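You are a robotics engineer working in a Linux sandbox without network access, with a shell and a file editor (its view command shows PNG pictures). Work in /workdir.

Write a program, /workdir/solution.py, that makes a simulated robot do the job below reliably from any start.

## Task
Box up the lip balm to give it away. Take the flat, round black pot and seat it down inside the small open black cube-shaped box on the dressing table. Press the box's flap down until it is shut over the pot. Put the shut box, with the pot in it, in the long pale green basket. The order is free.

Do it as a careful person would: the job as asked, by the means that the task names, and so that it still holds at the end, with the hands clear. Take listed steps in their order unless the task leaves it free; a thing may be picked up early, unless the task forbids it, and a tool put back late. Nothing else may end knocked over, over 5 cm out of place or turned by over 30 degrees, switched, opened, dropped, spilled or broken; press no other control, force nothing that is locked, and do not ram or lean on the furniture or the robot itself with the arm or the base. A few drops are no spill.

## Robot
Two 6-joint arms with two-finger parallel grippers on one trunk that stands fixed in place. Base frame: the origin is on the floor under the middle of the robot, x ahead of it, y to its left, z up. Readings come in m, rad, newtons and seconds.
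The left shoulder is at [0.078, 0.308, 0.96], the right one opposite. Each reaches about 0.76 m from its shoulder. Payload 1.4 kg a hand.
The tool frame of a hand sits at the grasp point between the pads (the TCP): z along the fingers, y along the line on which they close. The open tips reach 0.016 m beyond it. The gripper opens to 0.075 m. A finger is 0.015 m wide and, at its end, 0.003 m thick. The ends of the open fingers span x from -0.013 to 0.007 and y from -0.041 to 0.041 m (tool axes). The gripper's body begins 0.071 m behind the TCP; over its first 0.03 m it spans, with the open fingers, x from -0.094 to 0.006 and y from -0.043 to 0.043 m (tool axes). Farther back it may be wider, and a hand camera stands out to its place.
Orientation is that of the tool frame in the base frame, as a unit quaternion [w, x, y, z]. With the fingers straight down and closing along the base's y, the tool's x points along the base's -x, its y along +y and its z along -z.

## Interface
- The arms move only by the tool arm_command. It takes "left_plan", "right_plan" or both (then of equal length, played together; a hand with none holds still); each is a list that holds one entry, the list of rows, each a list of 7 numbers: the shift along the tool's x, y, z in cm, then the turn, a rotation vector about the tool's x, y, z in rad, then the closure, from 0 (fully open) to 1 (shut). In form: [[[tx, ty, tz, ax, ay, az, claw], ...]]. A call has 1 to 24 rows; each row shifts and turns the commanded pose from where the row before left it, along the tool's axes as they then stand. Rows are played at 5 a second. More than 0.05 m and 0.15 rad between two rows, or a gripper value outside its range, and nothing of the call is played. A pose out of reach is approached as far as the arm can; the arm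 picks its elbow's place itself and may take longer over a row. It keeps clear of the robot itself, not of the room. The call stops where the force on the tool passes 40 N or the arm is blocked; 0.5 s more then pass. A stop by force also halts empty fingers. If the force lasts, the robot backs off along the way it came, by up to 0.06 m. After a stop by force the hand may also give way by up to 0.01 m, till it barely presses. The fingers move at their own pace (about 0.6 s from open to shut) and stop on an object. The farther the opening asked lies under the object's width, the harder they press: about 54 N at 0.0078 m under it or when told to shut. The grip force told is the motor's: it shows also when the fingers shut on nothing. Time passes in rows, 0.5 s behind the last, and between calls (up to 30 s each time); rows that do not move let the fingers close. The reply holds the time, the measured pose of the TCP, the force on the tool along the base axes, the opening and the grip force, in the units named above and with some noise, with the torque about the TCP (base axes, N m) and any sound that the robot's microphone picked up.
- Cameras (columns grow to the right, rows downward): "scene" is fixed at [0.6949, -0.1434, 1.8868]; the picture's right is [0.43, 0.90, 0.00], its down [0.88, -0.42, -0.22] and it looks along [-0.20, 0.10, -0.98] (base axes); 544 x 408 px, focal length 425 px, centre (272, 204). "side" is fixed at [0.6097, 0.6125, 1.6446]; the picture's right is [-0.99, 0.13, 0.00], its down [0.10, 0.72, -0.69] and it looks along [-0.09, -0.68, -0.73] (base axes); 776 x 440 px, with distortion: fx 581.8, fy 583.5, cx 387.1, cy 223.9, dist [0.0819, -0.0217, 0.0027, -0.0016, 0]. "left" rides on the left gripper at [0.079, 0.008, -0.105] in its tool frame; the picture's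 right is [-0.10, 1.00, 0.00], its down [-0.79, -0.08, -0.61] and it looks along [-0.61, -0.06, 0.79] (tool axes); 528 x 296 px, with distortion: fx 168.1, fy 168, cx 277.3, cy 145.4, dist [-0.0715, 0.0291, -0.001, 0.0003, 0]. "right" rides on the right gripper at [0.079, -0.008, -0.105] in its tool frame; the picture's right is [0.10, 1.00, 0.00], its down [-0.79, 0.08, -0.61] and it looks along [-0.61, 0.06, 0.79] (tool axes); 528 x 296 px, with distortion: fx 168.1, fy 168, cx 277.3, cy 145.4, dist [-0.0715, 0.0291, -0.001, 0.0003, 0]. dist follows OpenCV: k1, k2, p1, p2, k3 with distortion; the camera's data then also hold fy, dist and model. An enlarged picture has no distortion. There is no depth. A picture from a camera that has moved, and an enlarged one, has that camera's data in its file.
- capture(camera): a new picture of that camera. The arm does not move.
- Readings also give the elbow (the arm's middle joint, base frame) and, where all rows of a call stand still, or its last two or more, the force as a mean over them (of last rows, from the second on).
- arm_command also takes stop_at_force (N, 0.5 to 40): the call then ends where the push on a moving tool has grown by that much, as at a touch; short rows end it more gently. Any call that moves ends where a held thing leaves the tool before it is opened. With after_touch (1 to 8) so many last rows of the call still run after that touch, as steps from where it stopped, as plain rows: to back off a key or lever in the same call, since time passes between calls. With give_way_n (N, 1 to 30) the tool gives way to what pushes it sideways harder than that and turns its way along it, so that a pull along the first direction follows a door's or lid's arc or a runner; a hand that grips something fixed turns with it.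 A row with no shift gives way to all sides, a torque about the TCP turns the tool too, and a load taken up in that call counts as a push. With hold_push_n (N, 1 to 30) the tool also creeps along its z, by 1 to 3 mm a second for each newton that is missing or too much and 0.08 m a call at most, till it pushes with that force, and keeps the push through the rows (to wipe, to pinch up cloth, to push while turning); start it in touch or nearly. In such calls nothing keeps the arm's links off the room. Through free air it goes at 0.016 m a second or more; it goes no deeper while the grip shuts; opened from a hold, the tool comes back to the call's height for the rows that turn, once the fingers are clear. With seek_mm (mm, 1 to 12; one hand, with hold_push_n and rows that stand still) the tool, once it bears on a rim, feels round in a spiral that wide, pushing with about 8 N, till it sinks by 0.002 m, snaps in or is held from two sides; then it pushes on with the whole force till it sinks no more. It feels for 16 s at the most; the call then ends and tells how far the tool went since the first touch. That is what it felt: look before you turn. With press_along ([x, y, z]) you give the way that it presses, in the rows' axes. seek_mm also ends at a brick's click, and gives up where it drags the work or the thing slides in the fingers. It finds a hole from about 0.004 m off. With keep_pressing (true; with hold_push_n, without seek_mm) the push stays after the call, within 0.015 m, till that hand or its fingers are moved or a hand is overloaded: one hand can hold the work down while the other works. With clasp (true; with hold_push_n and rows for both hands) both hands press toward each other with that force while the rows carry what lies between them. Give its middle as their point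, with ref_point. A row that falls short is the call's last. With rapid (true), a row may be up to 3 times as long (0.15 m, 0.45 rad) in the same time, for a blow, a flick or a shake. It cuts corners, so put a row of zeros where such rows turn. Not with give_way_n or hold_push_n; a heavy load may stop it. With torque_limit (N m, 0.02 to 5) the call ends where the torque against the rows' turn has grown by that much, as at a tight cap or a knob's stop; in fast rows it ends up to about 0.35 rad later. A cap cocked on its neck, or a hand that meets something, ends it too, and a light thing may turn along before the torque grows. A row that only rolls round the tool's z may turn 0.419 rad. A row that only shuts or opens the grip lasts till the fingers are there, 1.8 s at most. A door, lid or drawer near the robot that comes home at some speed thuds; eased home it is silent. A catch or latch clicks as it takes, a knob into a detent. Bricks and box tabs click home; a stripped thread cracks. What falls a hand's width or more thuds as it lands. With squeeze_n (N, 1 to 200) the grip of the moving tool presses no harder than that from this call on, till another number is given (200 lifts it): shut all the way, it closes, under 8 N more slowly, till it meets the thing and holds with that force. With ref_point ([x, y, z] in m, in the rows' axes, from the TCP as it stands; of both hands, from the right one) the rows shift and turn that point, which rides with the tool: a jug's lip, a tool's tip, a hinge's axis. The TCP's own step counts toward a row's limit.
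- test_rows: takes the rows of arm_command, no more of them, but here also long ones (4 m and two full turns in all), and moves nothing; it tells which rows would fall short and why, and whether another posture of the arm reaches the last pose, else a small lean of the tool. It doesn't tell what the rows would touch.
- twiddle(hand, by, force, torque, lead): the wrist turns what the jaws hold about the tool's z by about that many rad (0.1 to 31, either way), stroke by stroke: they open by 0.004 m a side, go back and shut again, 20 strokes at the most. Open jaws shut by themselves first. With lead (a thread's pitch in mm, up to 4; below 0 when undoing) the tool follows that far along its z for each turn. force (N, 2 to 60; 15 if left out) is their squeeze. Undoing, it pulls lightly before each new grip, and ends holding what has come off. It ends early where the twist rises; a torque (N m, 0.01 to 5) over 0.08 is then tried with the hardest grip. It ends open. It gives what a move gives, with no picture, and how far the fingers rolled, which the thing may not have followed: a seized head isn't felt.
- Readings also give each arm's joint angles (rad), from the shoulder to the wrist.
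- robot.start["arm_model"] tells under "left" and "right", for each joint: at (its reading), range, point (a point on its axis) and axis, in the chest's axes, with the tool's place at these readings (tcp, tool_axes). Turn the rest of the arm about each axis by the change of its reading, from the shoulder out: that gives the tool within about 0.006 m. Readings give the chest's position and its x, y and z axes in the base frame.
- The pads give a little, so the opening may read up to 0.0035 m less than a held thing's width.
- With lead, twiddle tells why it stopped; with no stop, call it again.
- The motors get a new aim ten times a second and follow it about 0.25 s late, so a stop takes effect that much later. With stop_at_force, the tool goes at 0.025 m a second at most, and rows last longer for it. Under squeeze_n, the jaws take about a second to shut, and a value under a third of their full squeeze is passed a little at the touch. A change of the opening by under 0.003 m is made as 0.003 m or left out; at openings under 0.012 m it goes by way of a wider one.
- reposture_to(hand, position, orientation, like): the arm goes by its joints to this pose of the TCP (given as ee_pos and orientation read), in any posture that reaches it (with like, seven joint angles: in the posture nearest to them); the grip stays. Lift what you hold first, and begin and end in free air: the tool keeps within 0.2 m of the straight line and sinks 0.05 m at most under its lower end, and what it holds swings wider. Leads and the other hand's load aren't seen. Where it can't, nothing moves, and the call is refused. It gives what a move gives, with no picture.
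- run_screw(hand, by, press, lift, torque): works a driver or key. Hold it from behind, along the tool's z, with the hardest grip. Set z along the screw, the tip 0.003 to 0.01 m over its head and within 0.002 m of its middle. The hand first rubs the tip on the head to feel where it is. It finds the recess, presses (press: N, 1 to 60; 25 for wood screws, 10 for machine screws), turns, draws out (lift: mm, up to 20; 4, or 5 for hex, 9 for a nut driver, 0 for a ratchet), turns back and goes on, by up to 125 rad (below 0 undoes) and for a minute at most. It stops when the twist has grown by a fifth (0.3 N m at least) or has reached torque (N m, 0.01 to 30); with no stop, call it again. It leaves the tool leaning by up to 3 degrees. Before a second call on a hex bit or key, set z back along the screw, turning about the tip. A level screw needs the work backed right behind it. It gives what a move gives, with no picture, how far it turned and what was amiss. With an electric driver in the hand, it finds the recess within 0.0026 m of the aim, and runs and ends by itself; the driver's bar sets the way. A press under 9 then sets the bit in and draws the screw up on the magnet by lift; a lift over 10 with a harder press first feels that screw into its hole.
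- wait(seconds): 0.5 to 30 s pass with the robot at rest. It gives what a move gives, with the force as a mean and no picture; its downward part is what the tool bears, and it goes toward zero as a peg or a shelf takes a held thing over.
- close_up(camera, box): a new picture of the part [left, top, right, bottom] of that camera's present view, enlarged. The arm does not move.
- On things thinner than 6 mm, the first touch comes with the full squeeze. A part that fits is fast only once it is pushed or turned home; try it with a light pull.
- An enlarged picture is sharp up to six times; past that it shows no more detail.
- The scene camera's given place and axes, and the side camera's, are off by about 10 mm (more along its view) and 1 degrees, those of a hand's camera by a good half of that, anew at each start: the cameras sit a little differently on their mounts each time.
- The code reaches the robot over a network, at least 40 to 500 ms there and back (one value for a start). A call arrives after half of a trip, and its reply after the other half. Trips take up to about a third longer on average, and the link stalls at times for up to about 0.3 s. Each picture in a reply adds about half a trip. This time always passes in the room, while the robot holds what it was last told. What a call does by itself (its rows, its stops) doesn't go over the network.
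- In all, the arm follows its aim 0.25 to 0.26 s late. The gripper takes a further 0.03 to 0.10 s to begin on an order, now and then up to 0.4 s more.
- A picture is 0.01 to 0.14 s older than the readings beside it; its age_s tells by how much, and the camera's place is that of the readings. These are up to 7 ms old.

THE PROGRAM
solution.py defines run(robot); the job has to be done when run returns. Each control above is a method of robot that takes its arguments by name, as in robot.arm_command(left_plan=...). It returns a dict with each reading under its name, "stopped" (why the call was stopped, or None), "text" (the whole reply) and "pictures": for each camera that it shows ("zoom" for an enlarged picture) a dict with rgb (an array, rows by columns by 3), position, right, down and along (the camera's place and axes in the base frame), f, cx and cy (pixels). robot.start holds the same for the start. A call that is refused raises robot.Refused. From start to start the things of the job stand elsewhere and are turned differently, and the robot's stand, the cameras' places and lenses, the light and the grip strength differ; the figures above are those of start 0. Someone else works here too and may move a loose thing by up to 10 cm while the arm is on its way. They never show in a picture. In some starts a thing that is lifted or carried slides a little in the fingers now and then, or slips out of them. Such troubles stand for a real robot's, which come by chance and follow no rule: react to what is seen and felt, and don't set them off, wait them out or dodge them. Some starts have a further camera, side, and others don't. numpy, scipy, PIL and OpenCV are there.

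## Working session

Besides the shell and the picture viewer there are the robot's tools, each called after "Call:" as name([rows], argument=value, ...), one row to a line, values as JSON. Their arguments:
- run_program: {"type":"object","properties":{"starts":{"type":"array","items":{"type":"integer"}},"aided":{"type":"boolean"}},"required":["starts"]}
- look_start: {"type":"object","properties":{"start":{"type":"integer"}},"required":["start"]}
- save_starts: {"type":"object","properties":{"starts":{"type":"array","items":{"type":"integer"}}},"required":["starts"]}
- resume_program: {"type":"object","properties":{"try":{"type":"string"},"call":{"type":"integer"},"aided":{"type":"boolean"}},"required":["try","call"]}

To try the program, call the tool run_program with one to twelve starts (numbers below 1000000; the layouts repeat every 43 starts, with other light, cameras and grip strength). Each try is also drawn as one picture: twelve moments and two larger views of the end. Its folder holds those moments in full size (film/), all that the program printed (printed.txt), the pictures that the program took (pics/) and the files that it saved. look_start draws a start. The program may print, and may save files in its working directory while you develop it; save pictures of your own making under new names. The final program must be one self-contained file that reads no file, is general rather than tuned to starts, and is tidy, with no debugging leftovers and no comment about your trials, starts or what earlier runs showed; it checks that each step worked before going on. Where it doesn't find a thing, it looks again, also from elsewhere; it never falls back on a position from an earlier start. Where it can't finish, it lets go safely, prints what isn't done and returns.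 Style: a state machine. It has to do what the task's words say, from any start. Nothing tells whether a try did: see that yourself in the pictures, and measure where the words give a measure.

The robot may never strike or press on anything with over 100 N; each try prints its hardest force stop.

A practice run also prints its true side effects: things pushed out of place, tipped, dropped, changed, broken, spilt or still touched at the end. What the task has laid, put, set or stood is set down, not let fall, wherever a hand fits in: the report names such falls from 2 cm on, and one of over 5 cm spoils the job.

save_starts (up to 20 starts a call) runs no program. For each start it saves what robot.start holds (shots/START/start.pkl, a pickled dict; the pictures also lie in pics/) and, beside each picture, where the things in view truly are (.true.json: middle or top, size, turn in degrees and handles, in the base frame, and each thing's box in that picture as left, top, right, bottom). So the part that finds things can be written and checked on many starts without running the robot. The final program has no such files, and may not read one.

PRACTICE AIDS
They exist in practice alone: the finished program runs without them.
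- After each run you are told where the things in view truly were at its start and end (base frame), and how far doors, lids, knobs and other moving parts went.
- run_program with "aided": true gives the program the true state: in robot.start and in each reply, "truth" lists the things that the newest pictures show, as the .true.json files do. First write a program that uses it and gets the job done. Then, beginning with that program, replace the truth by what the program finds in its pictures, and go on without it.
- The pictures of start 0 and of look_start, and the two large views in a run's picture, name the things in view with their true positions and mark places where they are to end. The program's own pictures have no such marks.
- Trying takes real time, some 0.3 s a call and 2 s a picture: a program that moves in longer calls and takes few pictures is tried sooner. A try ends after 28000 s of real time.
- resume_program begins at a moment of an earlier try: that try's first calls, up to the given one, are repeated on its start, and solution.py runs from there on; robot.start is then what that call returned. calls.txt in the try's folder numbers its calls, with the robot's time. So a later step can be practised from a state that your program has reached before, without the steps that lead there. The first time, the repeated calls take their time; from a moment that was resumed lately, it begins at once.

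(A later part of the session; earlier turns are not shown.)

```bash
cd /workdir; cat src/10_geom.py src/20_vision.py src/30_arm.py
```

```text
"""Box up the lip balm: pot into the box, flap shut, box into the green basket.

The scene camera gives a map of the table. Each hand camera ties its arm to that
map at the thing to be handled. A planner picks the hand, the grip and the way,
and a state machine (class Job) runs the steps and checks each one.
Poses are 4 x 4 matrices; lengths are in metres and angles in radians.
"""
from collections import namedtuple
from contextlib import suppress
from functools import partial
from itertools import compress

import cv2
import numpy as np
from scipy.ndimage import map_coordinates
from scipy.spatial.transform import Rotation

TABLE = 0.75
POT_RADIUS, POT_HEIGHT = 0.0185, 0.027
BOX_HALF, BOX_HEIGHT, FLAP_LENGTH = 0.0216, 0.0416, 0.0435
POT_WIDTH, BOX_WIDTH, WALL_WIDTH = 2 * POT_RADIUS, 2 * BOX_HALF, 0.001
FLAP_OPEN = np.radians(105)
BASKET_HEIGHT, BASKET_FLOOR = 0.056, 0.002
GREEN_HALF, WHITE_HALF = np.array([0.1275, 0.0415]), np.array([0.128, 0.088])
FULL_OPENING = 0.075


class Trouble(Exception):
    """A step did not work out; the job is surveyed anew."""


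class Awkward(Trouble):
    """A step cannot be done with the box standing as it does."""


class Unseen(Trouble):
    """A picture does not show the thing sought."""


class Unclear(Unseen):
    """A picture shows something there, but too poorly to go by."""


class Slipped(Trouble):
    """The load has left the fingers."""


# ------------------------------------------------------------------ geometry

def turn(axis, angle):
    """Rotation matrices about axis 0, 1 or 2, for any array of angles."""
    angle = np.asarray(angle, float)
    i, j = (axis + 1) % 3, (axis + 2) % 3
    R = np.zeros(angle.shape + (3, 3))
    R[..., axis, axis] = 1
    R[..., i, i] = R[..., j, j] = np.cos(angle)
    R[..., j, i], R[..., i, j] = np.sin(angle), -np.sin(angle)
    return R


def frame(R, p):
    p = np.asarray(p, float)
    T = np.zeros(np.broadcast_shapes(R.shape[:-2], p.shape[:-1]) + (4, 4))
    T[..., :3, :3], T[..., :3, 3], T[..., 3, 3] = R, p, 1
    return T


def upright(x, y, z, yaw):
    return frame(turn(2, yaw), np.stack(np.broadcast_arrays(x, y, z), -1))


def moved(T, shift):
    return frame(T[..., :3, :3], T[..., :3, 3] + shift)


def raised(T, height):
    return moved(T, [0, 0, height])


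def inverse(T):
    R = np.swapaxes(T[..., :3, :3], -1, -2)
    return frame(R, -(R @ T[..., :3, 3:])[..., 0])


def carry(T, points):
    """Points (n x 3) of the frame T, seen from outside it."""
    return points @ np.swapaxes(T[..., :3, :3], -1, -2) + T[..., None, :3, 3]


def from_step(step):
    return frame(Rotation.from_rotvec(step[3:6]).as_matrix(), step[:3])


def to_step(T):
    return np.r_[T[:3, 3], Rotation.from_matrix(T[:3, :3]).as_rotvec()]


def yaw_of(T):
    return np.arctan2(T[..., 1, 0], T[..., 0, 0])


def tilt_of(T):
    return np.arccos(np.clip(T[..., 2, 2], -1, 1))


def wrap(angle, period=2 * np.pi):
    return (angle + period / 2) % period - period / 2


def tool_axes(heading, pitch):
    """Fingers leaning from straight down toward `heading`, closing level."""
    return turn(2, heading) @ turn(1, -np.asarray(pitch)) @ np.diag([-1.0, 1, -1])


def straight(start, end, step=0.01):
    """Poses along the straight line after `start`, up to `end`."""
    change = to_step(inverse(start) @ end)
    count = int(max(np.linalg.norm(change[:3]) / step, np.linalg.norm(change[3:]) / 0.07)) + 1
    return np.array([start @ from_step(change * (i + 1) / count) for i in range(count)])


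def grid(*axes):
    return [a.ravel() for a in np.meshgrid(*axes, indexing="ij")]


def corners(x, y, z):
    return np.stack(grid(x, y, z), 1).astype(float)


def slopes(function, x, step=1e-5):
    """A function's value at x and its Jacobian there."""
    value = function(x)
    return value, np.stack([(function(x + d) - value) / step for d in np.eye(len(x)) * step], 1)


# -------------------------------------------------------------------- shapes
# A shape is a list of convex parts. Glossy faces look pale when seen at a glancing angle,
# so flat parts have a normal and round ones an axis. The box's hinge lies on its +x side.

Part = namedtuple("Part", "points normal axis", defaults=[None, None])
UP = np.array([0, 0, 1.0])
QUARTERS = upright(0, 0, 0, np.arange(4) * np.pi / 2)
HINGE = np.array([0.0211, 0, BOX_HEIGHT])
# Sections of a finger: z, front x, back x, inner and outer y beyond half the opening.
FINGER = np.array([[16, 6.6, -4, 0.1, 2.8], [13, 6.8, -8.5, 0, 3.3], [-11, 6.8, -27.2, 0.4, 7.5],
                   [-38, 7.1, -54.1, 2.7, 18.5], [-62, 7.1, -94, 2.7, 28]]) / 1000
FINGERTIP = np.array([0.0068, 0, 0.016])


def flap_axes(angle):
    """From the hinge along the flap, and out of its outer face."""
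    return (np.array([-np.cos(angle), 0, np.sin(angle)]),
            np.array([np.sin(angle), 0, np.cos(angle)]))


def box_shape(angle):
    sides = [-BOX_HALF, BOX_HALF]
    wall = corners([BOX_HALF], sides, [0, BOX_HEIGHT - 0.0005])
    parts = [Part(wall @ R.T, R[:, 0]) for R in turn(2, np.arange(4) * np.pi / 2)]
    parts.append(Part(corners(sides, sides, [BOX_HEIGHT - 0.0005]), -UP if angle < 0.1 else None))
    along, out = flap_axes(angle)
    flap = HINGE + corners([-0.001, FLAP_LENGTH], sides, [-0.0004, 0.0004]) @ np.array(
        [along, [0, 1, 0], out])
    return parts + [Part(flap, out), Part(flap, -out)]


def pot_shape(_=None):
    rim = turn(2, np.arange(40) * np.pi / 20)[:, :, 0]
    rings = [(0.0018, 0), (0.0006, 0.0012), (0, 0.017), (0, POT_HEIGHT - 0.0012), (0.001, POT_HEIGHT)]
    rings = [rim * (POT_RADIUS - less) + z * UP for less, z in rings]
    return [Part(np.vstack(rings), axis=UP), Part(np.vstack(rings[-2:]))]


def basket_shape(_=None):
    bend = turn(2, np.radians([0, 30, 60, 90]))[:, :2, 0] * 0.012
    rings = [(0.009, 0), (0, BASKET_HEIGHT - 0.004), (0.001, BASKET_HEIGHT)]
    return [Part(np.array([[*(sign * (GREEN_HALF - less - 0.012 + step)), z] for less, z in rings
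                           for sign in corners([-1, 1], [-1, 1], [0])[:, :2] for step in bend]))]


def finger_sections(opening, side):
    return np.array([corners([front, back], [side * (opening / 2 + inner), side * (opening / 2 + outer)], [z])
                     for z, front, back, inner, outer in FINGER])


def finger_shape(opening, roots=False):
    spans = [(0, 3), (2, 4), (3, 5)][:3 if roots else 2]
    return [Part(np.vstack(finger_sections(opening, side)[a:b])) for side in (-1, 1) for a, b in spans]


def gripper_shape(opening):
    body = Part(corners([-0.094, 0.004], [-0.05, 0.05], [-0.09, -0.056]))
    return finger_shape(opening, roots=True) + [body]


def placed(T, shape):
    return [Part(carry(T, part.points)) for part in shape]


# -------------------------------------------------------------------- vision

Fit = namedtuple("Fit", "pose angle doubt hits share flap", defaults=[0])
NO_FIT = Fit(None, 0, None, 0, 0)
DARK_FACING = 0.45


def camera_pose(picture):
    axes = np.array([picture["right"], picture["down"], picture["along"]]).T
    return frame(Rotation.from_matrix(axes).as_matrix(), picture["position"])


def painted(size, polygons):
    mask = np.zeros(size, "u1")
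    for polygon in polygons:
        cv2.fillConvexPoly(mask, np.round(polygon * 8).astype("i4"), 1, shift=3)
    return mask


class View:
    """A picture without distortion, in which the things sought are dark."""

    def __init__(self, picture, pose):
        self.rgb, self.pose = picture["rgb"], pose
        self.f, self.centre = picture["f"], np.array([picture["cx"], picture["cy"]]) - 0.5
        self.tone = cv2.GaussianBlur(self.rgb.astype("f").mean(2), (0, 0), 0.6)
        self.light = np.percentile(self.tone, 75)
        self.covered = np.zeros(self.tone.shape, "u1")

    def project(self, points):
        local = (points - self.pose[:3, 3]) @ self.pose[:3, :3]
        return self.centre + self.f * local[..., :2] / np.maximum(local[..., 2:], 0.01)

    def on_level(self, pixels, z):
        """Where the rays through these pixels meet the level z."""
        flat = (np.asarray(pixels, float) - self.centre) / self.f
        rays = flat @ self.pose[:3, :2].T + self.pose[:3, 2]
        return self.pose[:3, 3] + rays * (z - self.pose[2, 3]) / rays[..., 2:]

    def sample(self, image, pixels, outside=np.nan):
        pixels = pixels.astype("f")
        return cv2.remap(image, pixels[..., 0], pixels[..., 1], cv2.INTER_LINEAR, borderValue=outside)

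    def hull(self, points):
        """The outline of convex points: their order, its corners and outward normals."""
        pixels = self.project(points)
        order = cv2.convexHull(pixels.astype("f"), returnPoints=False)[:, 0]
        sides = pixels[np.roll(order, -1)] - pixels[order]
        return order, pixels[order], sides[:, ::-1] * [1, -1] / (np.hypot(*sides.T)[:, None] + 1e-9)

    def mask(self, parts):
        return painted(self.tone.shape, [self.hull(part.points)[1] for part in parts])

    def cover(self, parts, margin):
        """Leave out of account where these parts lie in the picture."""
        self.covered |= cv2.dilate(self.mask(parts), np.ones((2 * margin + 1,) * 2, "u1"))

    def darkness(self):
        return np.clip((0.5 - self.tone / self.light) / 0.2, 0, 1).astype("f")

    def shades(self, points):
        """How light the picture is at those of the points that show; the table is about 1."""
        pixels = self.project(points)[None]
        return self.sample(self.tone, pixels, 0)[self.sample(self.covered, pixels, 1) == 0] / self.light


def facing(part, eye):
    """How squarely a part faces an eye: 1 for full on, 0 for edge on."""
    sight = eye - part.points.mean(0)
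    sight = sight / np.linalg.norm(sight)
    if part.axis is not None:
        return np.linalg.norm(np.cross(part.axis, sight))
    return 1 if part.normal is None else part.normal @ sight


def outline(view, shape, pose):
    """Points on the shape's free outline, as weights of its corners; their normals; and how many of
    them should show. A glancing part may look dark or pale, so its inner or its outer edge shows."""
    eye = carry(inverse(pose), view.pose[None, :3, 3])[0]
    points = carry(pose, np.vstack([part.points for part in shape]))
    firsts = np.cumsum([0] + [len(part.points) for part in shape])
    seen = [(first, facing(part, eye) > DARK_FACING, *view.hull(points[first:last]))
            for part, first, last in zip(shape, firsts, firsts[1:]) if facing(part, eye) > 0.1]
    weights, normals, due = [], [], 0
    for first, sure, order, hull, out in seen:
        lengths = np.hypot(*(np.roll(hull, -1, 0) - hull).T)
        ends = np.cumsum(lengths)
        run = np.arange(2, ends[-1], max(3, ends[-1] / 150))
        side = np.searchsorted(ends, run)
        left = ((ends[side] - run) / lengths[side])[:, None]
        own = np.eye(len(points))[first + order]
        weight = left * own[side] + (1 - left) * np.roll(own, -1, 0)[side]
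        beyond = view.project(weight @ points) + 3.5 * out[side]
        free = view.sample(view.covered, beyond[None], 1)[0] == 0
        for other, dark, _, other_hull, other_out in seen:
            if other != first:
                clear = ((beyond[:, None] - other_hull) * other_out).sum(2).max(1) > 2.5
                free, sure = (free & clear, sure) if dark else (free, sure & clear)
        weights.append(weight[free])
        normals.append(out[side][free])
        due += (free.sum() + (free & sure).sum()) / 2
    return np.vstack(weights), np.vstack(normals), due


def find_edges(view, pixels, normals, reach):
    """How far along each normal the picture turns from dark to light, and whether it does."""
    steps = np.arange(-reach - 5, reach + 5.01, 0.5)
    rays = pixels[:, None] + normals[:, None] * steps[:, None]
    sideways = (normals[:, ::-1] * [1, -1])[:, None]
    profile = sum(view.sample(view.tone, rays + k * sideways) for k in (-1, 0, 1)) / 3
    i = np.arange(10, len(steps) - 10)
    rise = np.nan_to_num((profile[:, i + 2] - profile[:, i - 2]) / (profile[:, i - 5] + 25), nan=-1)
    best = i[(rise * np.exp(-0.5 * (steps[i] / reach) ** 2)).argmax(1)]
    window = np.nan_to_num(np.take_along_axis(profile, best[:, None] + np.arange(-9, 10), 1))
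    dark, light = window[:, :3].mean(1), window[:, -3:].mean(1)
    lit = (window[:, 3:-3] - dark[:, None]) / np.maximum(light - dark, 1)[:, None]
    fine = 3 - (lit.sum(1) - (lit[:, 0] + lit[:, -1]) / 2) / 2
    return steps[best] + fine + 0.25, (light > 1.4 * dark + 8) & (abs(fine) < 1) & (window.min(1) > 0)


def match(view, shape, pose, spread, scales=(1,)):
    """Slide the shape over the picture to where it is dark inside and light around."""
    dark = np.clip(np.log(0.6 * view.light / (view.tone + 1)) / 2, 0, 1)
    dark = np.where(view.covered, 0.4, dark).astype("f")
    eye, best = view.pose[:3, 3], (-np.inf, pose)
    sure = [facing(part, carry(inverse(pose), eye[None])[0]) > DARK_FACING for part in shape]
    for scale in scales:
        trial = moved(pose, (pose[:3, 3] - eye) * (scale - 1))
        hulls = [np.clip(view.hull(part.points)[1], -500, 1300) for part in placed(trial, shape)]
        low = np.vstack(hulls).min(0).astype(int) - 10
        size = np.vstack(hulls).max(0).astype(int) + 11 - low
        whole = painted(size[::-1], [hull - low for hull in hulls])
        inside = painted(size[::-1], [hull - low for hull in compress(hulls, sure)])
        around = cv2.dilate(whole, np.ones((15, 15), "u1")) - whole
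        pattern = inside / max(inside.sum(), 1) - around / around.sum()
        pixel = max((trial[:3, 3] - eye) @ view.pose[:3, 2], 0.03) / view.f
        reach = int(3 * spread / pixel)
        window = cv2.warpAffine(dark, np.c_[np.eye(2), reach - low], (size + 2 * reach).tolist(), borderValue=0.4)
        scores = cv2.matchTemplate(window, pattern.astype("f"), cv2.TM_CCORR)
        shifts = (np.indices(scores.shape)[::-1].transpose(1, 2, 0) - reach) * pixel
        scores = scores - 0.03 * (shifts ** 2).sum(2) / spread ** 2
        peak = np.unravel_index(scores.argmax(), scores.shape)
        if scores[peak] > best[0]:
            best = scores[peak], moved(trial, view.pose[:3, :2] @ shifts[peak])
    return best


def fit(view, shape_at, pose, angle, spread, reaches=(10, 5, 2.5, 2.5)):
    """Lay a shape's outline on the picture's edges. `spread` tells how freely the pose
    (shift and turn in its own axes) and the shape's one free measure may change."""
    spread, x = np.array(spread, float), np.zeros(7)
    shape = shape_at(angle)
    rest = np.vstack([part.points for part in shape])

    def pixels_at(x):
        points = rest if x[6] == 0 else np.vstack([part.points for part in shape_at(angle + x[6])])
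        return view.project(carry(pose @ from_step(x), weights @ points))

    for reach in reaches:
        weights, normals, due = outline(view, shape_at(angle + x[6]), pose @ from_step(x))
        if len(weights) < 12:
            return NO_FIT
        start = pixels_at(x)
        offsets, clear = find_edges(view, start, normals, reach)
        for scale in (reach, reach / 2, reach / 4, reach / 5):
            miss, J = slopes(lambda x: ((pixels_at(x) - start) * normals).sum(1) - offsets, x)
            trust = clear / (1 + (miss / scale) ** 2) ** 2
            certainty = J.T * trust @ J + np.diag(spread ** -2)
            x = x - np.linalg.solve(certainty, J.T @ (trust * miss) + x / spread ** 2)
    hits = int((clear & (abs(miss) < 0.9)).sum())
    return Fit(pose @ from_step(x), angle + x[6], np.linalg.inv(certainty)[:6, :6], hits, hits / due)


def close_up(robot, camera, pose, point, span):
    """A view about `span` high around a point, by a camera at `pose`."""
    lens = robot.start["pictures"][camera]
    size = np.array(lens["rgb"].shape[1::-1])
    local = carry(inverse(pose), np.array([point]))[0]
    local[2] = max(local[2], 0.03)
    half = size / 2 * np.clip(span * lens["f"] / local[2] / size[1], 1 / 6, 0.98)
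    middle = np.clip([lens["cx"], lens["cy"]] + lens["f"] * local[:2] / local[2], half, size - half)
    box = [int(v) for v in np.r_[middle - half, middle + half]]
    return View(robot.close_up(camera=camera, box=box)["pictures"]["zoom"], pose)


# ----------------------------------------------------------------------- arm

UPPER_ARM, FOREARM, FOREARM_BEND = 0.264, np.hypot(0.245, 0.06), np.arctan2(0.06, 0.245)
WRIST_TO_TCP = np.array([0.044, 0, 0.1663])
JOINT_LOW = np.array([-2.58, -1.535, 0.035, -1.535, 0.035, -2.059])
JOINT_HIGH = np.array([3.01, 2.059, 3.054, 1.535, 3.106, 2.059])
ROW_UNITS = np.array([100, 100, 100, 1, 1, 1])
ROW_GRAIN = np.array([100, 100, 100, 1000, 1000, 1000])
# How far each joint trails its command, going down and going up.
JOINT_LAG = np.array([[-4, -14, -12, -8, -5, -5], [4, 14, 6, 8, 5, 5]]) / 1000
SHOULDER = np.eye(6)[1]
HOP = np.array([0.042, 0.042, 0.042, 0.02, 0.015, 0.01, 0.005, 0, 0, 0])
PARKED = np.array([-0.8, 0.1, 1.72, 1.32, np.pi / 2, 0])


class Arm:
    """One arm with its gripper and camera, moved in the map's frame.

    `error` holds six joint offsets and a shift that turn the readings into the
    true pose on the map; a Kalman filter learns them from what the camera sees."""

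    def __init__(self, robot, name):
        self.robot, self.name = robot, name
        self.side = 1 if name == "left" else -1
        self.base = np.array(robot.start["chest position"]) + [0.06, 0.3 * self.side, 0]
        self.read(robot.start)
        self.aim = self.forward(self.q)
        self.lead, self.hopping = np.zeros(6), False
        self.closure, self.clicked = 0.0, False
        self.mount = inverse(self.aim) @ camera_pose(robot.start["pictures"][name])
        self.calibrated = False
        self.forget()

    def forget(self):
        self.error, self.seen_at = np.zeros(9), None
        self.doubt = np.diag([0.015, 0.02, 0.02, 0.03, 0.03, 0.03, 0.022, 0.022, 0.004]) ** 2

    def read(self, reply):
        self.opening = reply[self.name + "_grip_width"]
        self.q = np.array(reply[self.name + "_joint angles"])[[0, 1, 3, 4, 5, 6]]
        axes = Rotation.from_quat(np.roll(reply[self.name + "_orientation"], -1)).as_matrix()
        self.sharpen(frame(axes, reply[self.name + "_ee_pos"]))

    def sharpen(self, pose):
        """Refine the joint angles with a reading of the tool's pose, which is steadier."""
        weight = np.array([10, 10, 10, 1, 1, 1])
        miss, J = slopes(lambda q: to_step(inverse(pose) @ self.forward(q)) * weight, self.q)
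        self.q = self.q - np.linalg.solve(J.T @ J + np.eye(6), J.T @ miss)

    def forward(self, q):
        q = np.moveaxis(q, -1, 0)
        R = turn(2, -self.side * q[0])
        p = self.base + R @ [0.02, 0, 0]
        for angle, link in ((q[1], [0, 0, UPPER_ARM]), (q[2] - np.pi / 2, [0.245, 0, 0.06]),
                            (q[3] - np.pi / 2, [0, 0, -0.074])):
            R = R @ turn(1, angle)
            p = p + R @ link
        R = R @ turn(0, self.side * (q[4] - np.pi / 2)) @ turn(2, self.side * q[5]) @ tool_axes(0, 0)
        return frame(R, p + R @ WRIST_TO_TCP)

    def backward(self, T):
        """Joint angles for poses, and the room (m) left to the arm's limits; below 0 is out of reach."""
        R = T[..., :3, :3]
        wrist = T[..., :3, 3] - R @ WRIST_TO_TCP - self.base
        swing = np.arctan2(wrist[..., 1], wrist[..., 0])
        M = turn(2, -swing) @ R @ tool_axes(0, 0)
        tilt = np.arctan2(M[..., 0, 2], M[..., 2, 2])
        out = np.hypot(wrist[..., 0], wrist[..., 1]) - 0.02 + 0.074 * np.sin(tilt)
        up = wrist[..., 2] + 0.074 * np.cos(tilt)
        span = np.hypot(out, up)
        bend = np.arccos(np.clip((span ** 2 - UPPER_ARM ** 2 - FOREARM ** 2) / (2 * UPPER_ARM * FOREARM), -1, 1))
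        shoulder = np.arctan2(out, up) - np.arctan2(FOREARM * np.sin(bend), UPPER_ARM + FOREARM * np.cos(bend))
        elbow = bend + FOREARM_BEND
        q = np.stack([-self.side * swing, shoulder, elbow, tilt + np.pi - shoulder - elbow,
                      np.pi / 2 - self.side * np.arcsin(np.clip(M[..., 1, 2], -1, 1)),
                      self.side * np.arctan2(M[..., 1, 0], M[..., 1, 1])], -1)
        slack = np.minimum(q - JOINT_LOW, JOINT_HIGH - q).min(-1)
        return q, np.minimum(UPPER_ARM + FOREARM - 0.003 - span, 0.2 * (slack - 0.05))

    def pose_at(self, q, error=None):
        error = self.error if error is None else error
        return moved(self.forward(q + error[:6]), error[6:])

    def joints_for(self, T):
        q, room = self.backward(moved(T, -self.error[6:]))
        return q - self.error[:6], room

    def bearing(self, places):
        return np.arctan2(places[..., 1] - self.base[1], places[..., 0] - self.base[0])

    def above(self, T, height):
        """A higher pose, leaning a little more so that it stays within reach."""
        swing = turn(2, self.bearing(T[..., :3, 3]))
        lean = swing @ turn(1, -1.1 * height) @ np.swapaxes(swing, -1, -2)
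        return frame(lean @ T[..., :3, :3], T[..., :3, 3] + [0, 0, height])

    @property
    def pose(self):
        return self.pose_at(self.q)

    def command(self, aims, **options):
        """Send tool poses, as the arm itself reckons them, row by row."""
        for first in range(0, len(aims), 24):
            rows = []
            for aim in aims[first:first + 24]:
                row = np.round(to_step(inverse(self.aim) @ aim) * ROW_UNITS * ROW_GRAIN) / ROW_GRAIN
                rows.append([*row.tolist(), self.closure])
                self.aim = self.aim @ from_step(row / ROW_UNITS)
            reply = self.robot.arm_command(**{self.name + "_plan": [rows]}, **options)
            self.read(reply)
            self.clicked |= "click" in reply["text"]
            if reply["stopped"]:
                self.aim, self.lead, self.hopping = self.forward(self.q), np.zeros(6), False
                kind = Slipped if "left the tool" in reply["stopped"] else Trouble
                raise kind(f"the {self.name} arm was stopped: {reply['stopped']}")

    def run_joints(self, goals, **options):
        """Go through joint angles, leading each moving joint by what it trails."""
        rows, last = [], self.q
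        for goal in goals:
            change = goal - last
            self.lead = np.where(abs(change) < 3e-4, self.lead, np.where(change > 0, JOINT_LAG[1], JOINT_LAG[0]))
            travel = np.linalg.norm(self.forward(goal)[:3, 3] - self.forward(last)[:3, 3])
            count = int(max(abs(change).sum() / 0.16, travel / 0.03)) + 1
            rows += [last + change * (i + 1) / count + self.lead for i in range(count)]
            last = goal
        aims, previous = [], self.aim
        for aim in self.forward(np.array(rows)):
            step = to_step(inverse(previous) @ aim)
            too_long = np.linalg.norm(step[:3]) > 0.048 or np.linalg.norm(step[3:]) > 0.145
            aims += list(straight(previous, aim, 0.03)) if too_long else [aim]
            previous = aim
        self.command(aims + [previous] * 2, **options)
        self.lead, self.hopping = rows[-1] - self.q, False

    def follow(self, poses):
        goals, room = self.joints_for(poses)
        if room.min() < -0.003:
            raise Trouble(f"a pose is out of the {self.name} arm's reach")
        self.run_joints(goals)

    def descend(self, goal):
        """Get over the goal early, then come straight down onto it."""
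        height = self.pose[2, 3] - goal[2, 3]
        self.follow(np.array([self.above(goal, h) for h in np.linspace(0.8 * height, 0, int(abs(height) / 0.007) + 2)]))

    def rise(self, height, slant=0):
        """Go up, with this sideways shift for each metre, or as nearly so as the reach allows."""
        way = [moved(self.above(self.pose, h), h * slant) for h in np.arange(0.01, height + 0.005, 0.01)]
        goals, room = self.joints_for(np.array(way))
        self.run_joints(goals if room.min() > -0.003 else [self.q - SHOULDER * height / 0.55])

    def steer(self, point, target):
        """The change of shoulder and wrist that brings a point of the tool onto a target."""
        now, J = slopes(lambda q: carry(self.pose_at(q), point[None])[0], self.q)
        change = np.zeros(6)
        change[[1, 3, 4]] = np.linalg.solve(J[:, [1, 3, 4]], target - now)
        return change

    def aim_joints(self, aims):
        self.command(list(self.forward(np.array(aims))))
        self.lead = aims[-1] - self.q

    def settle(self, point, target, within, tries, short=0):
        """Bring a point of the tool to where `short` more of the shoulder takes it onto a target.
        Small steps stick, so the hand hops and lands anew, aiming off by part of its last miss.
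        Returns whether it stood right already."""
        for count in range(tries):
            miss = self.steer(point, target) - SHOULDER * short
            if 0.2 * abs(miss[3:5]).max() < within and abs(miss[1]) < 0.0045:
                return count == 0
            aim = self.q + (self.lead + 0.65 * miss if self.hopping else SHOULDER * JOINT_LAG[1] + miss)
            self.aim_joints([aim - SHOULDER * up for up in HOP])
            self.hopping = True
        return False

    def dip(self, angle):
        """Lower the hand by the shoulder alone, which keeps the wrist as it is."""
        self.aim_joints([self.q + self.lead + SHOULDER * angle * part for part in (0.35, 0.7, 1, 1, 1)])

    def grip(self, opening, squeeze=200):
        """Set the fingers and wait till they stand still."""
        self.closure = float(np.clip(1 - opening / FULL_OPENING, 0, 1))
        for _ in range(5):
            before = self.opening
            self.command([self.aim] * 6, squeeze_n=squeeze)
            if min(abs(self.opening - before), abs(self.opening - opening)) < 0.001:
                break

    def view(self, point, span):
        """A close-up of a point, both in the tool's frame."""
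        view = close_up(self.robot, self.name, self.mount, point, span)
        view.cover(gripper_shape(self.opening + 0.001), 3)
        return view

    def view_map(self, point, span):
        """A close-up of a point, both in the map's frame."""
        view = self.view(carry(inverse(self.pose), np.array([point]))[0], span)
        view.pose = self.pose @ self.mount
        return view

    def calibrate(self):
        """Find how the camera really sits, from the open fingers against a light ground."""
        view = close_up(self.robot, self.name, self.mount, [-0.008, 0, -0.003], 0.1)
        shape = finger_shape(self.opening)
        guesses = [match(view, shape, np.eye(4), 0.02, [scale])[1] for scale in (0.88, 0.94, 1, 1.06, 1.12)]
        view.cover([Part(np.vstack(finger_sections(self.opening, side)[3:])) for side in (-1, 1)], 3)
        from_camera = placed(inverse(self.mount), shape)
        found = max((fit(view, lambda _: from_camera, pose @ self.mount, 0, [0.02] * 3 + [0.007] * 3 + [1e-6])
                     for pose in guesses), key=lambda found: found.hits)
        if found.share > 0.55:
            self.mount = self.mount @ inverse(found.pose) @ self.mount
            self.calibrated = True

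    def learn(self, found, pose, spread):
        """Square a thing's pose in the tool's frame with its pose on the map, known to
        `spread`. Returns its bettered pose, or None if the two cannot be squared."""
        if self.seen_at is not None:
            change = abs(self.q - self.seen_at)
            self.doubt += np.diag(np.r_[0.002 + 0.03 * change, [0.0005 + 0.008 * change[:3].sum()] * 3]) ** 2
        self.seen_at = self.q
        miss, J = slopes(lambda e: to_step(inverse(pose) @ self.pose_at(self.q, e) @ found.pose), self.error)
        mapped = np.diag(spread) ** 2
        gain = np.linalg.inv(J @ self.doubt @ J.T + found.doubt + np.diag([0.0002] * 3 + [0.008] * 3) ** 2 + mapped)
        if miss @ gain @ miss > 50:
            return None
        self.error = self.error - self.doubt @ J.T @ gain @ miss
        self.doubt = self.doubt - self.doubt @ J.T @ gain @ J @ self.doubt
        return pose @ from_step(mapped @ gain @ miss)
```

```bash
cd /workdir; cat src/40_survey.py src/45_table.py
```

```text
# -------------------------------------------------------------------- survey

CELL, MAP_LOW, MAP_HIGH = 0.004, np.array([0.3, -0.7]), np.array([1.0, 0.6])
CELLS = np.stack(np.meshgrid(*map(np.arange, MAP_LOW, MAP_HIGH, [CELL] * 2), indexing="ij"), -1)


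def from_above(view, image, z):
    """A picture laid out on the map's cells at the level z."""
    return view.sample(image, view.project(np.dstack([CELLS, np.full(CELLS.shape[:2], z)])), 0)


def patches(mask):
    """The outlines of a mask's patches, the largest first."""
    found = cv2.findContours(mask.astype("u1"), cv2.RETR_EXTERNAL, cv2.CHAIN_APPROX_NONE)[0]
    return sorted((outline[:, 0] for outline in found), key=cv2.contourArea, reverse=True)


def distances(mask):
    """Each cell's distance from a mask, below 0 inside it."""
    outside, inside = (cv2.distanceTransform(m.astype("u1"), cv2.DIST_L2, 5) for m in (mask == 0, mask != 0))
    return np.where(mask, 0.5 - inside, np.minimum(outside, 200) - 0.5) * CELL


def look_up(field, points):
    """A field over the map's cells, read at any points."""
    cells = np.moveaxis((points[..., :2] - MAP_LOW) / CELL, -1, 0)
    return map_coordinates(field, cells, order=1, mode="nearest")


def roughness(view):
    """How fast the brightness changes, against what grain and soft shadows make."""
    level = np.log(cv2.GaussianBlur(view.tone, (0, 0), 0.9) + 8)
    change = np.hypot(*np.gradient(level))
    return change / (0.012 + 2.5 * np.median(change[view.tone > np.percentile(view.tone, 60)]))


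def greenness(view, blur):
    """How much greener each pixel is than the light ones mostly are."""
    red, green, blue = np.log(cv2.GaussianBlur(view.rgb.astype("f"), (0, 0), blur) + 8).transpose(2, 0, 1)
    tint = green - 0.65 * red - 0.35 * blue
    return (tint - np.median(tint[view.tone > np.percentile(view.tone, 60)])) * (view.darkness() < 0.5)


def table_top(view):
    """How far each cell lies beyond the table's front edge, where floor turns to light top."""
    light = from_above(view, ((greenness(view, 1.2) > -0.07) & (view.darkness() == 0)).astype("f"), TABLE)
    ys = np.linspace(-0.4, 0.4, 100)
    xs, leans = grid(np.arange(0.35, 0.8, 0.002), np.linspace(-0.08, 0.08, 17))
    lines = np.stack(np.broadcast_arrays(xs[:, None] + leans[:, None] * ys, ys), -1)
    steps = sum(look_up(light, lines + [d, 0]) - look_up(light, lines - [d, 0]) for d in (0.003, 0.01, 0.025))
    best = steps.mean(1).argmax()
    return CELLS @ [1, -leans[best]] - xs[best]


def find_rectangle(field, half, bands):
    """Where a rectangle fits a field best. Each band (from, to, weight) runs along its sides."""
    offsets = np.stack(np.meshgrid(*[np.arange(-45, 46) * CELL] * 2, indexing="ij"), -1)
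    best = -np.inf, None
    for yaw in np.radians(np.arange(0, 180, 2)):
        beyond = (abs(offsets @ turn(2, yaw)[:2, :2]) - half).max(-1)
        masks = [((beyond > low) & (beyond < high), weight) for low, high, weight in bands]
        scores = cv2.filter2D(field, -1, sum(mask * weight / mask.sum() for mask, weight in masks))
        if scores.max() > best[0]:
            best = scores.max(), upright(*CELLS.reshape(-1, 2)[scores.argmax()], TABLE, yaw)
    return best


def find_green_basket(view, top):
    tint = np.clip(from_above(view, greenness(view, 1.2), TABLE + 0.04), -0.02, 0.06) * top
    without_holes = cv2.morphologyEx(tint, cv2.MORPH_CLOSE, cv2.getStructuringElement(cv2.MORPH_ELLIPSE, (17, 17)))
    return find_rectangle(without_holes, GREEN_HALF, [(-1, 0, 1), (0, 0.02, -1)])


def find_white_basket(view, top):
    slots = np.clip(from_above(view, roughness(view), TABLE + 0.03), 0, 4) * top
    return find_rectangle(slots, WHITE_HALF, [(-0.018, 0.002, 1), (0.006, 0.02, -0.5), (-0.05, -0.022, -0.5)])


def dark_spots(view, top):
    """Places on the table where something small and black stands."""
    dark = from_above(view, view.darkness() * (1 - view.covered), TABLE + 0.025) > 0.25
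    for patch in patches(cv2.morphologyEx(dark.astype("u1"), cv2.MORPH_OPEN, np.ones((5, 5)))):
        middle, size, _ = cv2.minAreaRect(patch)
        if 0.018 < min(size) * CELL and max(size) * CELL < 0.11 and top[round(middle[1]), round(middle[0])]:
            yield np.r_[MAP_LOW + CELL * np.array(middle[::-1]), TABLE]


class Thing:
    """A thing on the map. Its frame lies in the middle of its base."""

    angle, span, freedom = 0.0, 0.09, (0.1, 1e-4)
    spread = np.array([0.0015, 0.0015, 0, 0, 0, 0.02])
    # While it is in doubt which way it faces: how well each quarter turn fits the pictures so far.
    votes = None

    def __init__(self, pose, doubt=0):
        self.pose, self.spread = pose, np.maximum(self.spread, np.array([1, 1, 0, 0, 0, 4]) * doubt)

    @property
    def place(self):
        return self.pose[:3, 3]

    @property
    def peak(self):
        return self.place[2] + max(part.points[:, 2].max() for part in self.shape_at(self.angle))

    def fit(self, view, pose, angle, spread, tilt=0.05):
        """Find the thing in a view, within about `spread` of a guess."""
        scales = (0.9, 0.95, 1, 1.05, 1.1) if spread > 0.012 else (1,)
        return self.refine(view, match(view, self.shape_at(angle), pose, spread, scales)[1], angle, spread, tilt)

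    def refine(self, view, pose, angle, spread, tilt):
        return fit(view, self.shape_at, pose, angle, [2 * spread] * 3 + [tilt, tilt, *self.freedom])


class Pot(Thing):
    name, height, top, shape_at = "pot", POT_HEIGHT, POT_HEIGHT, staticmethod(pot_shape)
    spread, freedom = np.array([0.0015, 0.0015, 0, 0, 0, 10]), (1e-4, 1e-4)
    squeezes, give, pivots = (22,), (0.001, 0.001, 0.005, 0.01, 0.01), ()

    def blocks(self):
        return [block(self.pose, [-POT_RADIUS, -POT_RADIUS, 0], [POT_RADIUS, POT_RADIUS, POT_HEIGHT])]


class Box(Thing):
    name, height, top, shape_at = "box", 0.06, BOX_HEIGHT, staticmethod(box_shape)
    angle, span, freedom = FLAP_OPEN, 0.115, (0.1, 0.06)
    # The card keeps a dent from a firm grip, so the fingers meet it slowly; in a light one the box may pivot.
    squeezes, give, pivots = (7.5, 13), (0.005, 0.005, 0.005, 0.06, 0.06), (-0.15, 0.15, -0.3, 0.3)

    def blocks(self):
        return box_blocks(self.pose, self.angle)

    def fit(self, view, pose, angle, spread, tilt=0.05):
        """Also tells how much dark the flap accounts for. Seen edge on, it does not show, so the top
        must agree too: shut, it is plain with a white label in its middle; open, it is a black hole."""
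        found = super().fit(view, pose, angle, spread, tilt)
        if found.hits == 0:
            return found
        whole, body = (view.mask(placed(found.pose, box_shape(a))) for a in (found.angle, 0))
        dark = np.clip((0.57 - view.tone / view.light) / 0.2, -1, 1)
        found = found._replace(flap=dark[whole > (body | view.covered)].sum() / max(body.sum(), 1))
        top, middle = (view.shades(carry(found.pose, square(half, BOX_HEIGHT))) for half in (0.018, 0.006))
        if len(middle) < 200:
            return found
        darkest, median, lightest = np.percentile(top, [10, 50, 75])
        label = np.percentile(middle, 97) > max(0.33, 2.2 * median)
        eye = carry(inverse(found.pose), view.pose[None, :3, 3])[0]
        from_behind = facing(box_shape(found.angle)[-2], eye) > 0.3
        looks_open = darkest < 0.05 and not label and self.angle > 0
        looks_shut = label and not from_behind
        if looks_open if found.angle < 0.3 else looks_shut:
            return NO_FIT
        return found._replace(share=found.share + 0.3 * (label and lightest < 1.5 * darkest + 0.05))

    @staticmethod
    def filled(view, pose):
        """Whether a view from above shows the pot's lid in the black of the open box; None if it cannot tell."""
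        lid = carry(pose, square(0.008, POT_HEIGHT))
        shades = view.shades(lid)
        if facing(Part(lid, UP), view.pose[:3, 3]) < 0.8 or not len(shades) or 0.05 < np.median(shades) < 0.09:
            return None
        return np.median(shades) > 0.05


class Basket(Thing):
    name, height, shape_at, span = "basket", 0.08, staticmethod(basket_shape), 0.22
    spread = np.array([0.006, 0.006, 0, 0, 0, 0.04])

    def fit(self, view, pose, angle, spread, tilt=0.05):
        """Goes by tint. The slots and the inside show many edges, so the fit is begun from several places."""
        view.tone, view.light = np.clip(120 - 1600 * greenness(view, 1.5), 20, 140).astype("f"), 125
        starts = pose @ upright(*grid([0, -0.015, 0.015], [0, -0.012, 0.012]), 0, 0)
        fits = [self.refine(view, start, angle, spread, tilt) for start in starts]
        return max(fits + [super().fit(view, pose, angle, spread, tilt)], key=lambda found: found.hits * found.share)

    def holds(self, place):
        return beyond_rim(self.pose, GREEN_HALF, place) < 0


def square(half, z):
    return corners(*[np.linspace(-half, half, 17)] * 2, [z])


def block(pose, low, high):
    return inverse(pose), (np.array(high) + low) / 2, (np.array(high) - low) / 2


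def box_blocks(pose, angle, hollow=False):
    """The box's flap, and its body or just its side walls, as blocks to keep clear of."""
    along, out = flap_axes(angle)
    flap = frame(np.array([along, [0, -1, 0], out]).T, HINGE)
    spans = [(-0.035, WALL_WIDTH - BOX_HALF), (BOX_HALF - WALL_WIDTH, 0.035)] if hollow else [(-BOX_HALF, BOX_HALF)]
    return [block(pose @ flap, [0, -BOX_HALF, -0.002], [FLAP_LENGTH, BOX_HALF, 0.001])] + [
        block(pose, [-BOX_HALF, low, 0], [BOX_HALF, high, BOX_HEIGHT]) for low, high in spans]


def beyond_rim(pose, half, points):
    """How far points lie outside a basket's rim, seen from above."""
    local = abs((points[..., :2] - pose[:2, 3]) @ pose[:2, :2]) - half
    return np.maximum(local[..., 0], local[..., 1])


class Table:
    """The table with its baskets and clutter, as the scene camera shows them."""

    def __init__(self, view):
        self.inward = table_top(view)
        score, pose = find_white_basket(view, self.inward > 0)
        self.others = [(pose, WHITE_HALF)] if score > 1 else []
        rough = from_above(view, roughness(view) + 9 * view.darkness(), TABLE + 0.01) > 2.5
        self.rough = rough & (self.inward > 0.02) | (from_above(view, np.ones_like(view.tone), TABLE) < 0.5)
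        self.basket = self.clutter = None

    @property
    def baskets(self):
        return self.others + ([(self.basket.pose, GREEN_HALF)] if self.basket else [])

    def mark_clutter(self, things):
        """Whatever else shows on the table, besides the baskets and these things."""
        rough = self.rough
        for pose, half in self.baskets:
            rough = rough & (beyond_rim(pose, half, CELLS) > 0.03)
        for thing in things:
            rough = rough & (np.linalg.norm(CELLS - thing.place[:2], axis=-1) > 0.07)
        self.clutter = distances(cv2.morphologyEx(rough.astype("u1"), cv2.MORPH_OPEN, np.ones((2, 2))))

    def floor_at(self, place):
        inside = any(beyond_rim(pose, half, place) < 0 for pose, half in self.baskets)
        return TABLE + BASKET_FLOOR * inside

    def free_around(self, places):
        """How much bare table there is around places."""
        rims = [beyond_rim(pose, half, places) for pose, half in self.baskets]
        return np.min([look_up(self.inward, places), look_up(self.clutter, places), *rims], 0)

    def gaps(self, points, blocks):
        """How near sets of points (..., n, 3) come to the table, each basket and each block."""
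        height = points[..., 2] - TABLE
        gaps = [np.minimum(np.maximum(height, -0.01 - look_up(self.inward, points)),
                           np.maximum(height - 0.02, look_up(self.clutter, points)))]
        for pose, half in self.baskets:
            out = beyond_rim(pose, half, points)
            wall = 0.011 - 0.005 * np.minimum(height / BASKET_HEIGHT, 1)
            gaps.append(np.maximum(np.maximum(out, -out - wall), height - BASKET_HEIGHT))
        for back, middle, half in blocks:
            local = abs(points @ back[:3, :3].T + back[:3, 3] - middle) - half
            gaps.append(np.maximum(np.maximum(local[..., 0], local[..., 1]), local[..., 2]))
        return np.stack([gap.min(-1) for gap in gaps], -1)

    def walls_between(self, eye, place):
        """The walls that lie between an eye and a place in a basket."""
        walls = []
        for pose, half in self.baskets:
            for side, (out, along) in zip(pose @ QUARTERS, [half, half[::-1]] * 2):
                if beyond_rim(pose, half, place) < 0 and carry(inverse(side), eye[None])[0, 0] > out:
                    walls.append(Part(carry(side, corners([out - 0.009, out], [-along, along], [0, BASKET_HEIGHT]))))
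        return walls

    def hidden(self, cameras, place):
        """How much of a small thing is behind a basket's wall or out of view, for each of these cameras."""
        points = place + corners([-0.017, 0.017], [-0.017, 0.017], [0.003, 0.018])
        x, y, z = carry(inverse(cameras), points).T
        rays = points[:, None] + (cameras[:, None, None, :3, 3] - points[:, None]) * np.linspace(0, 1, 40)[:, None]
        walled = self.gaps(rays, [])[..., 1:].min(-1, initial=1) < 0.003
        return (walled | ((abs(x) > 1.3 * z) | (abs(y) > 0.82 * z)).T).mean(1)
```

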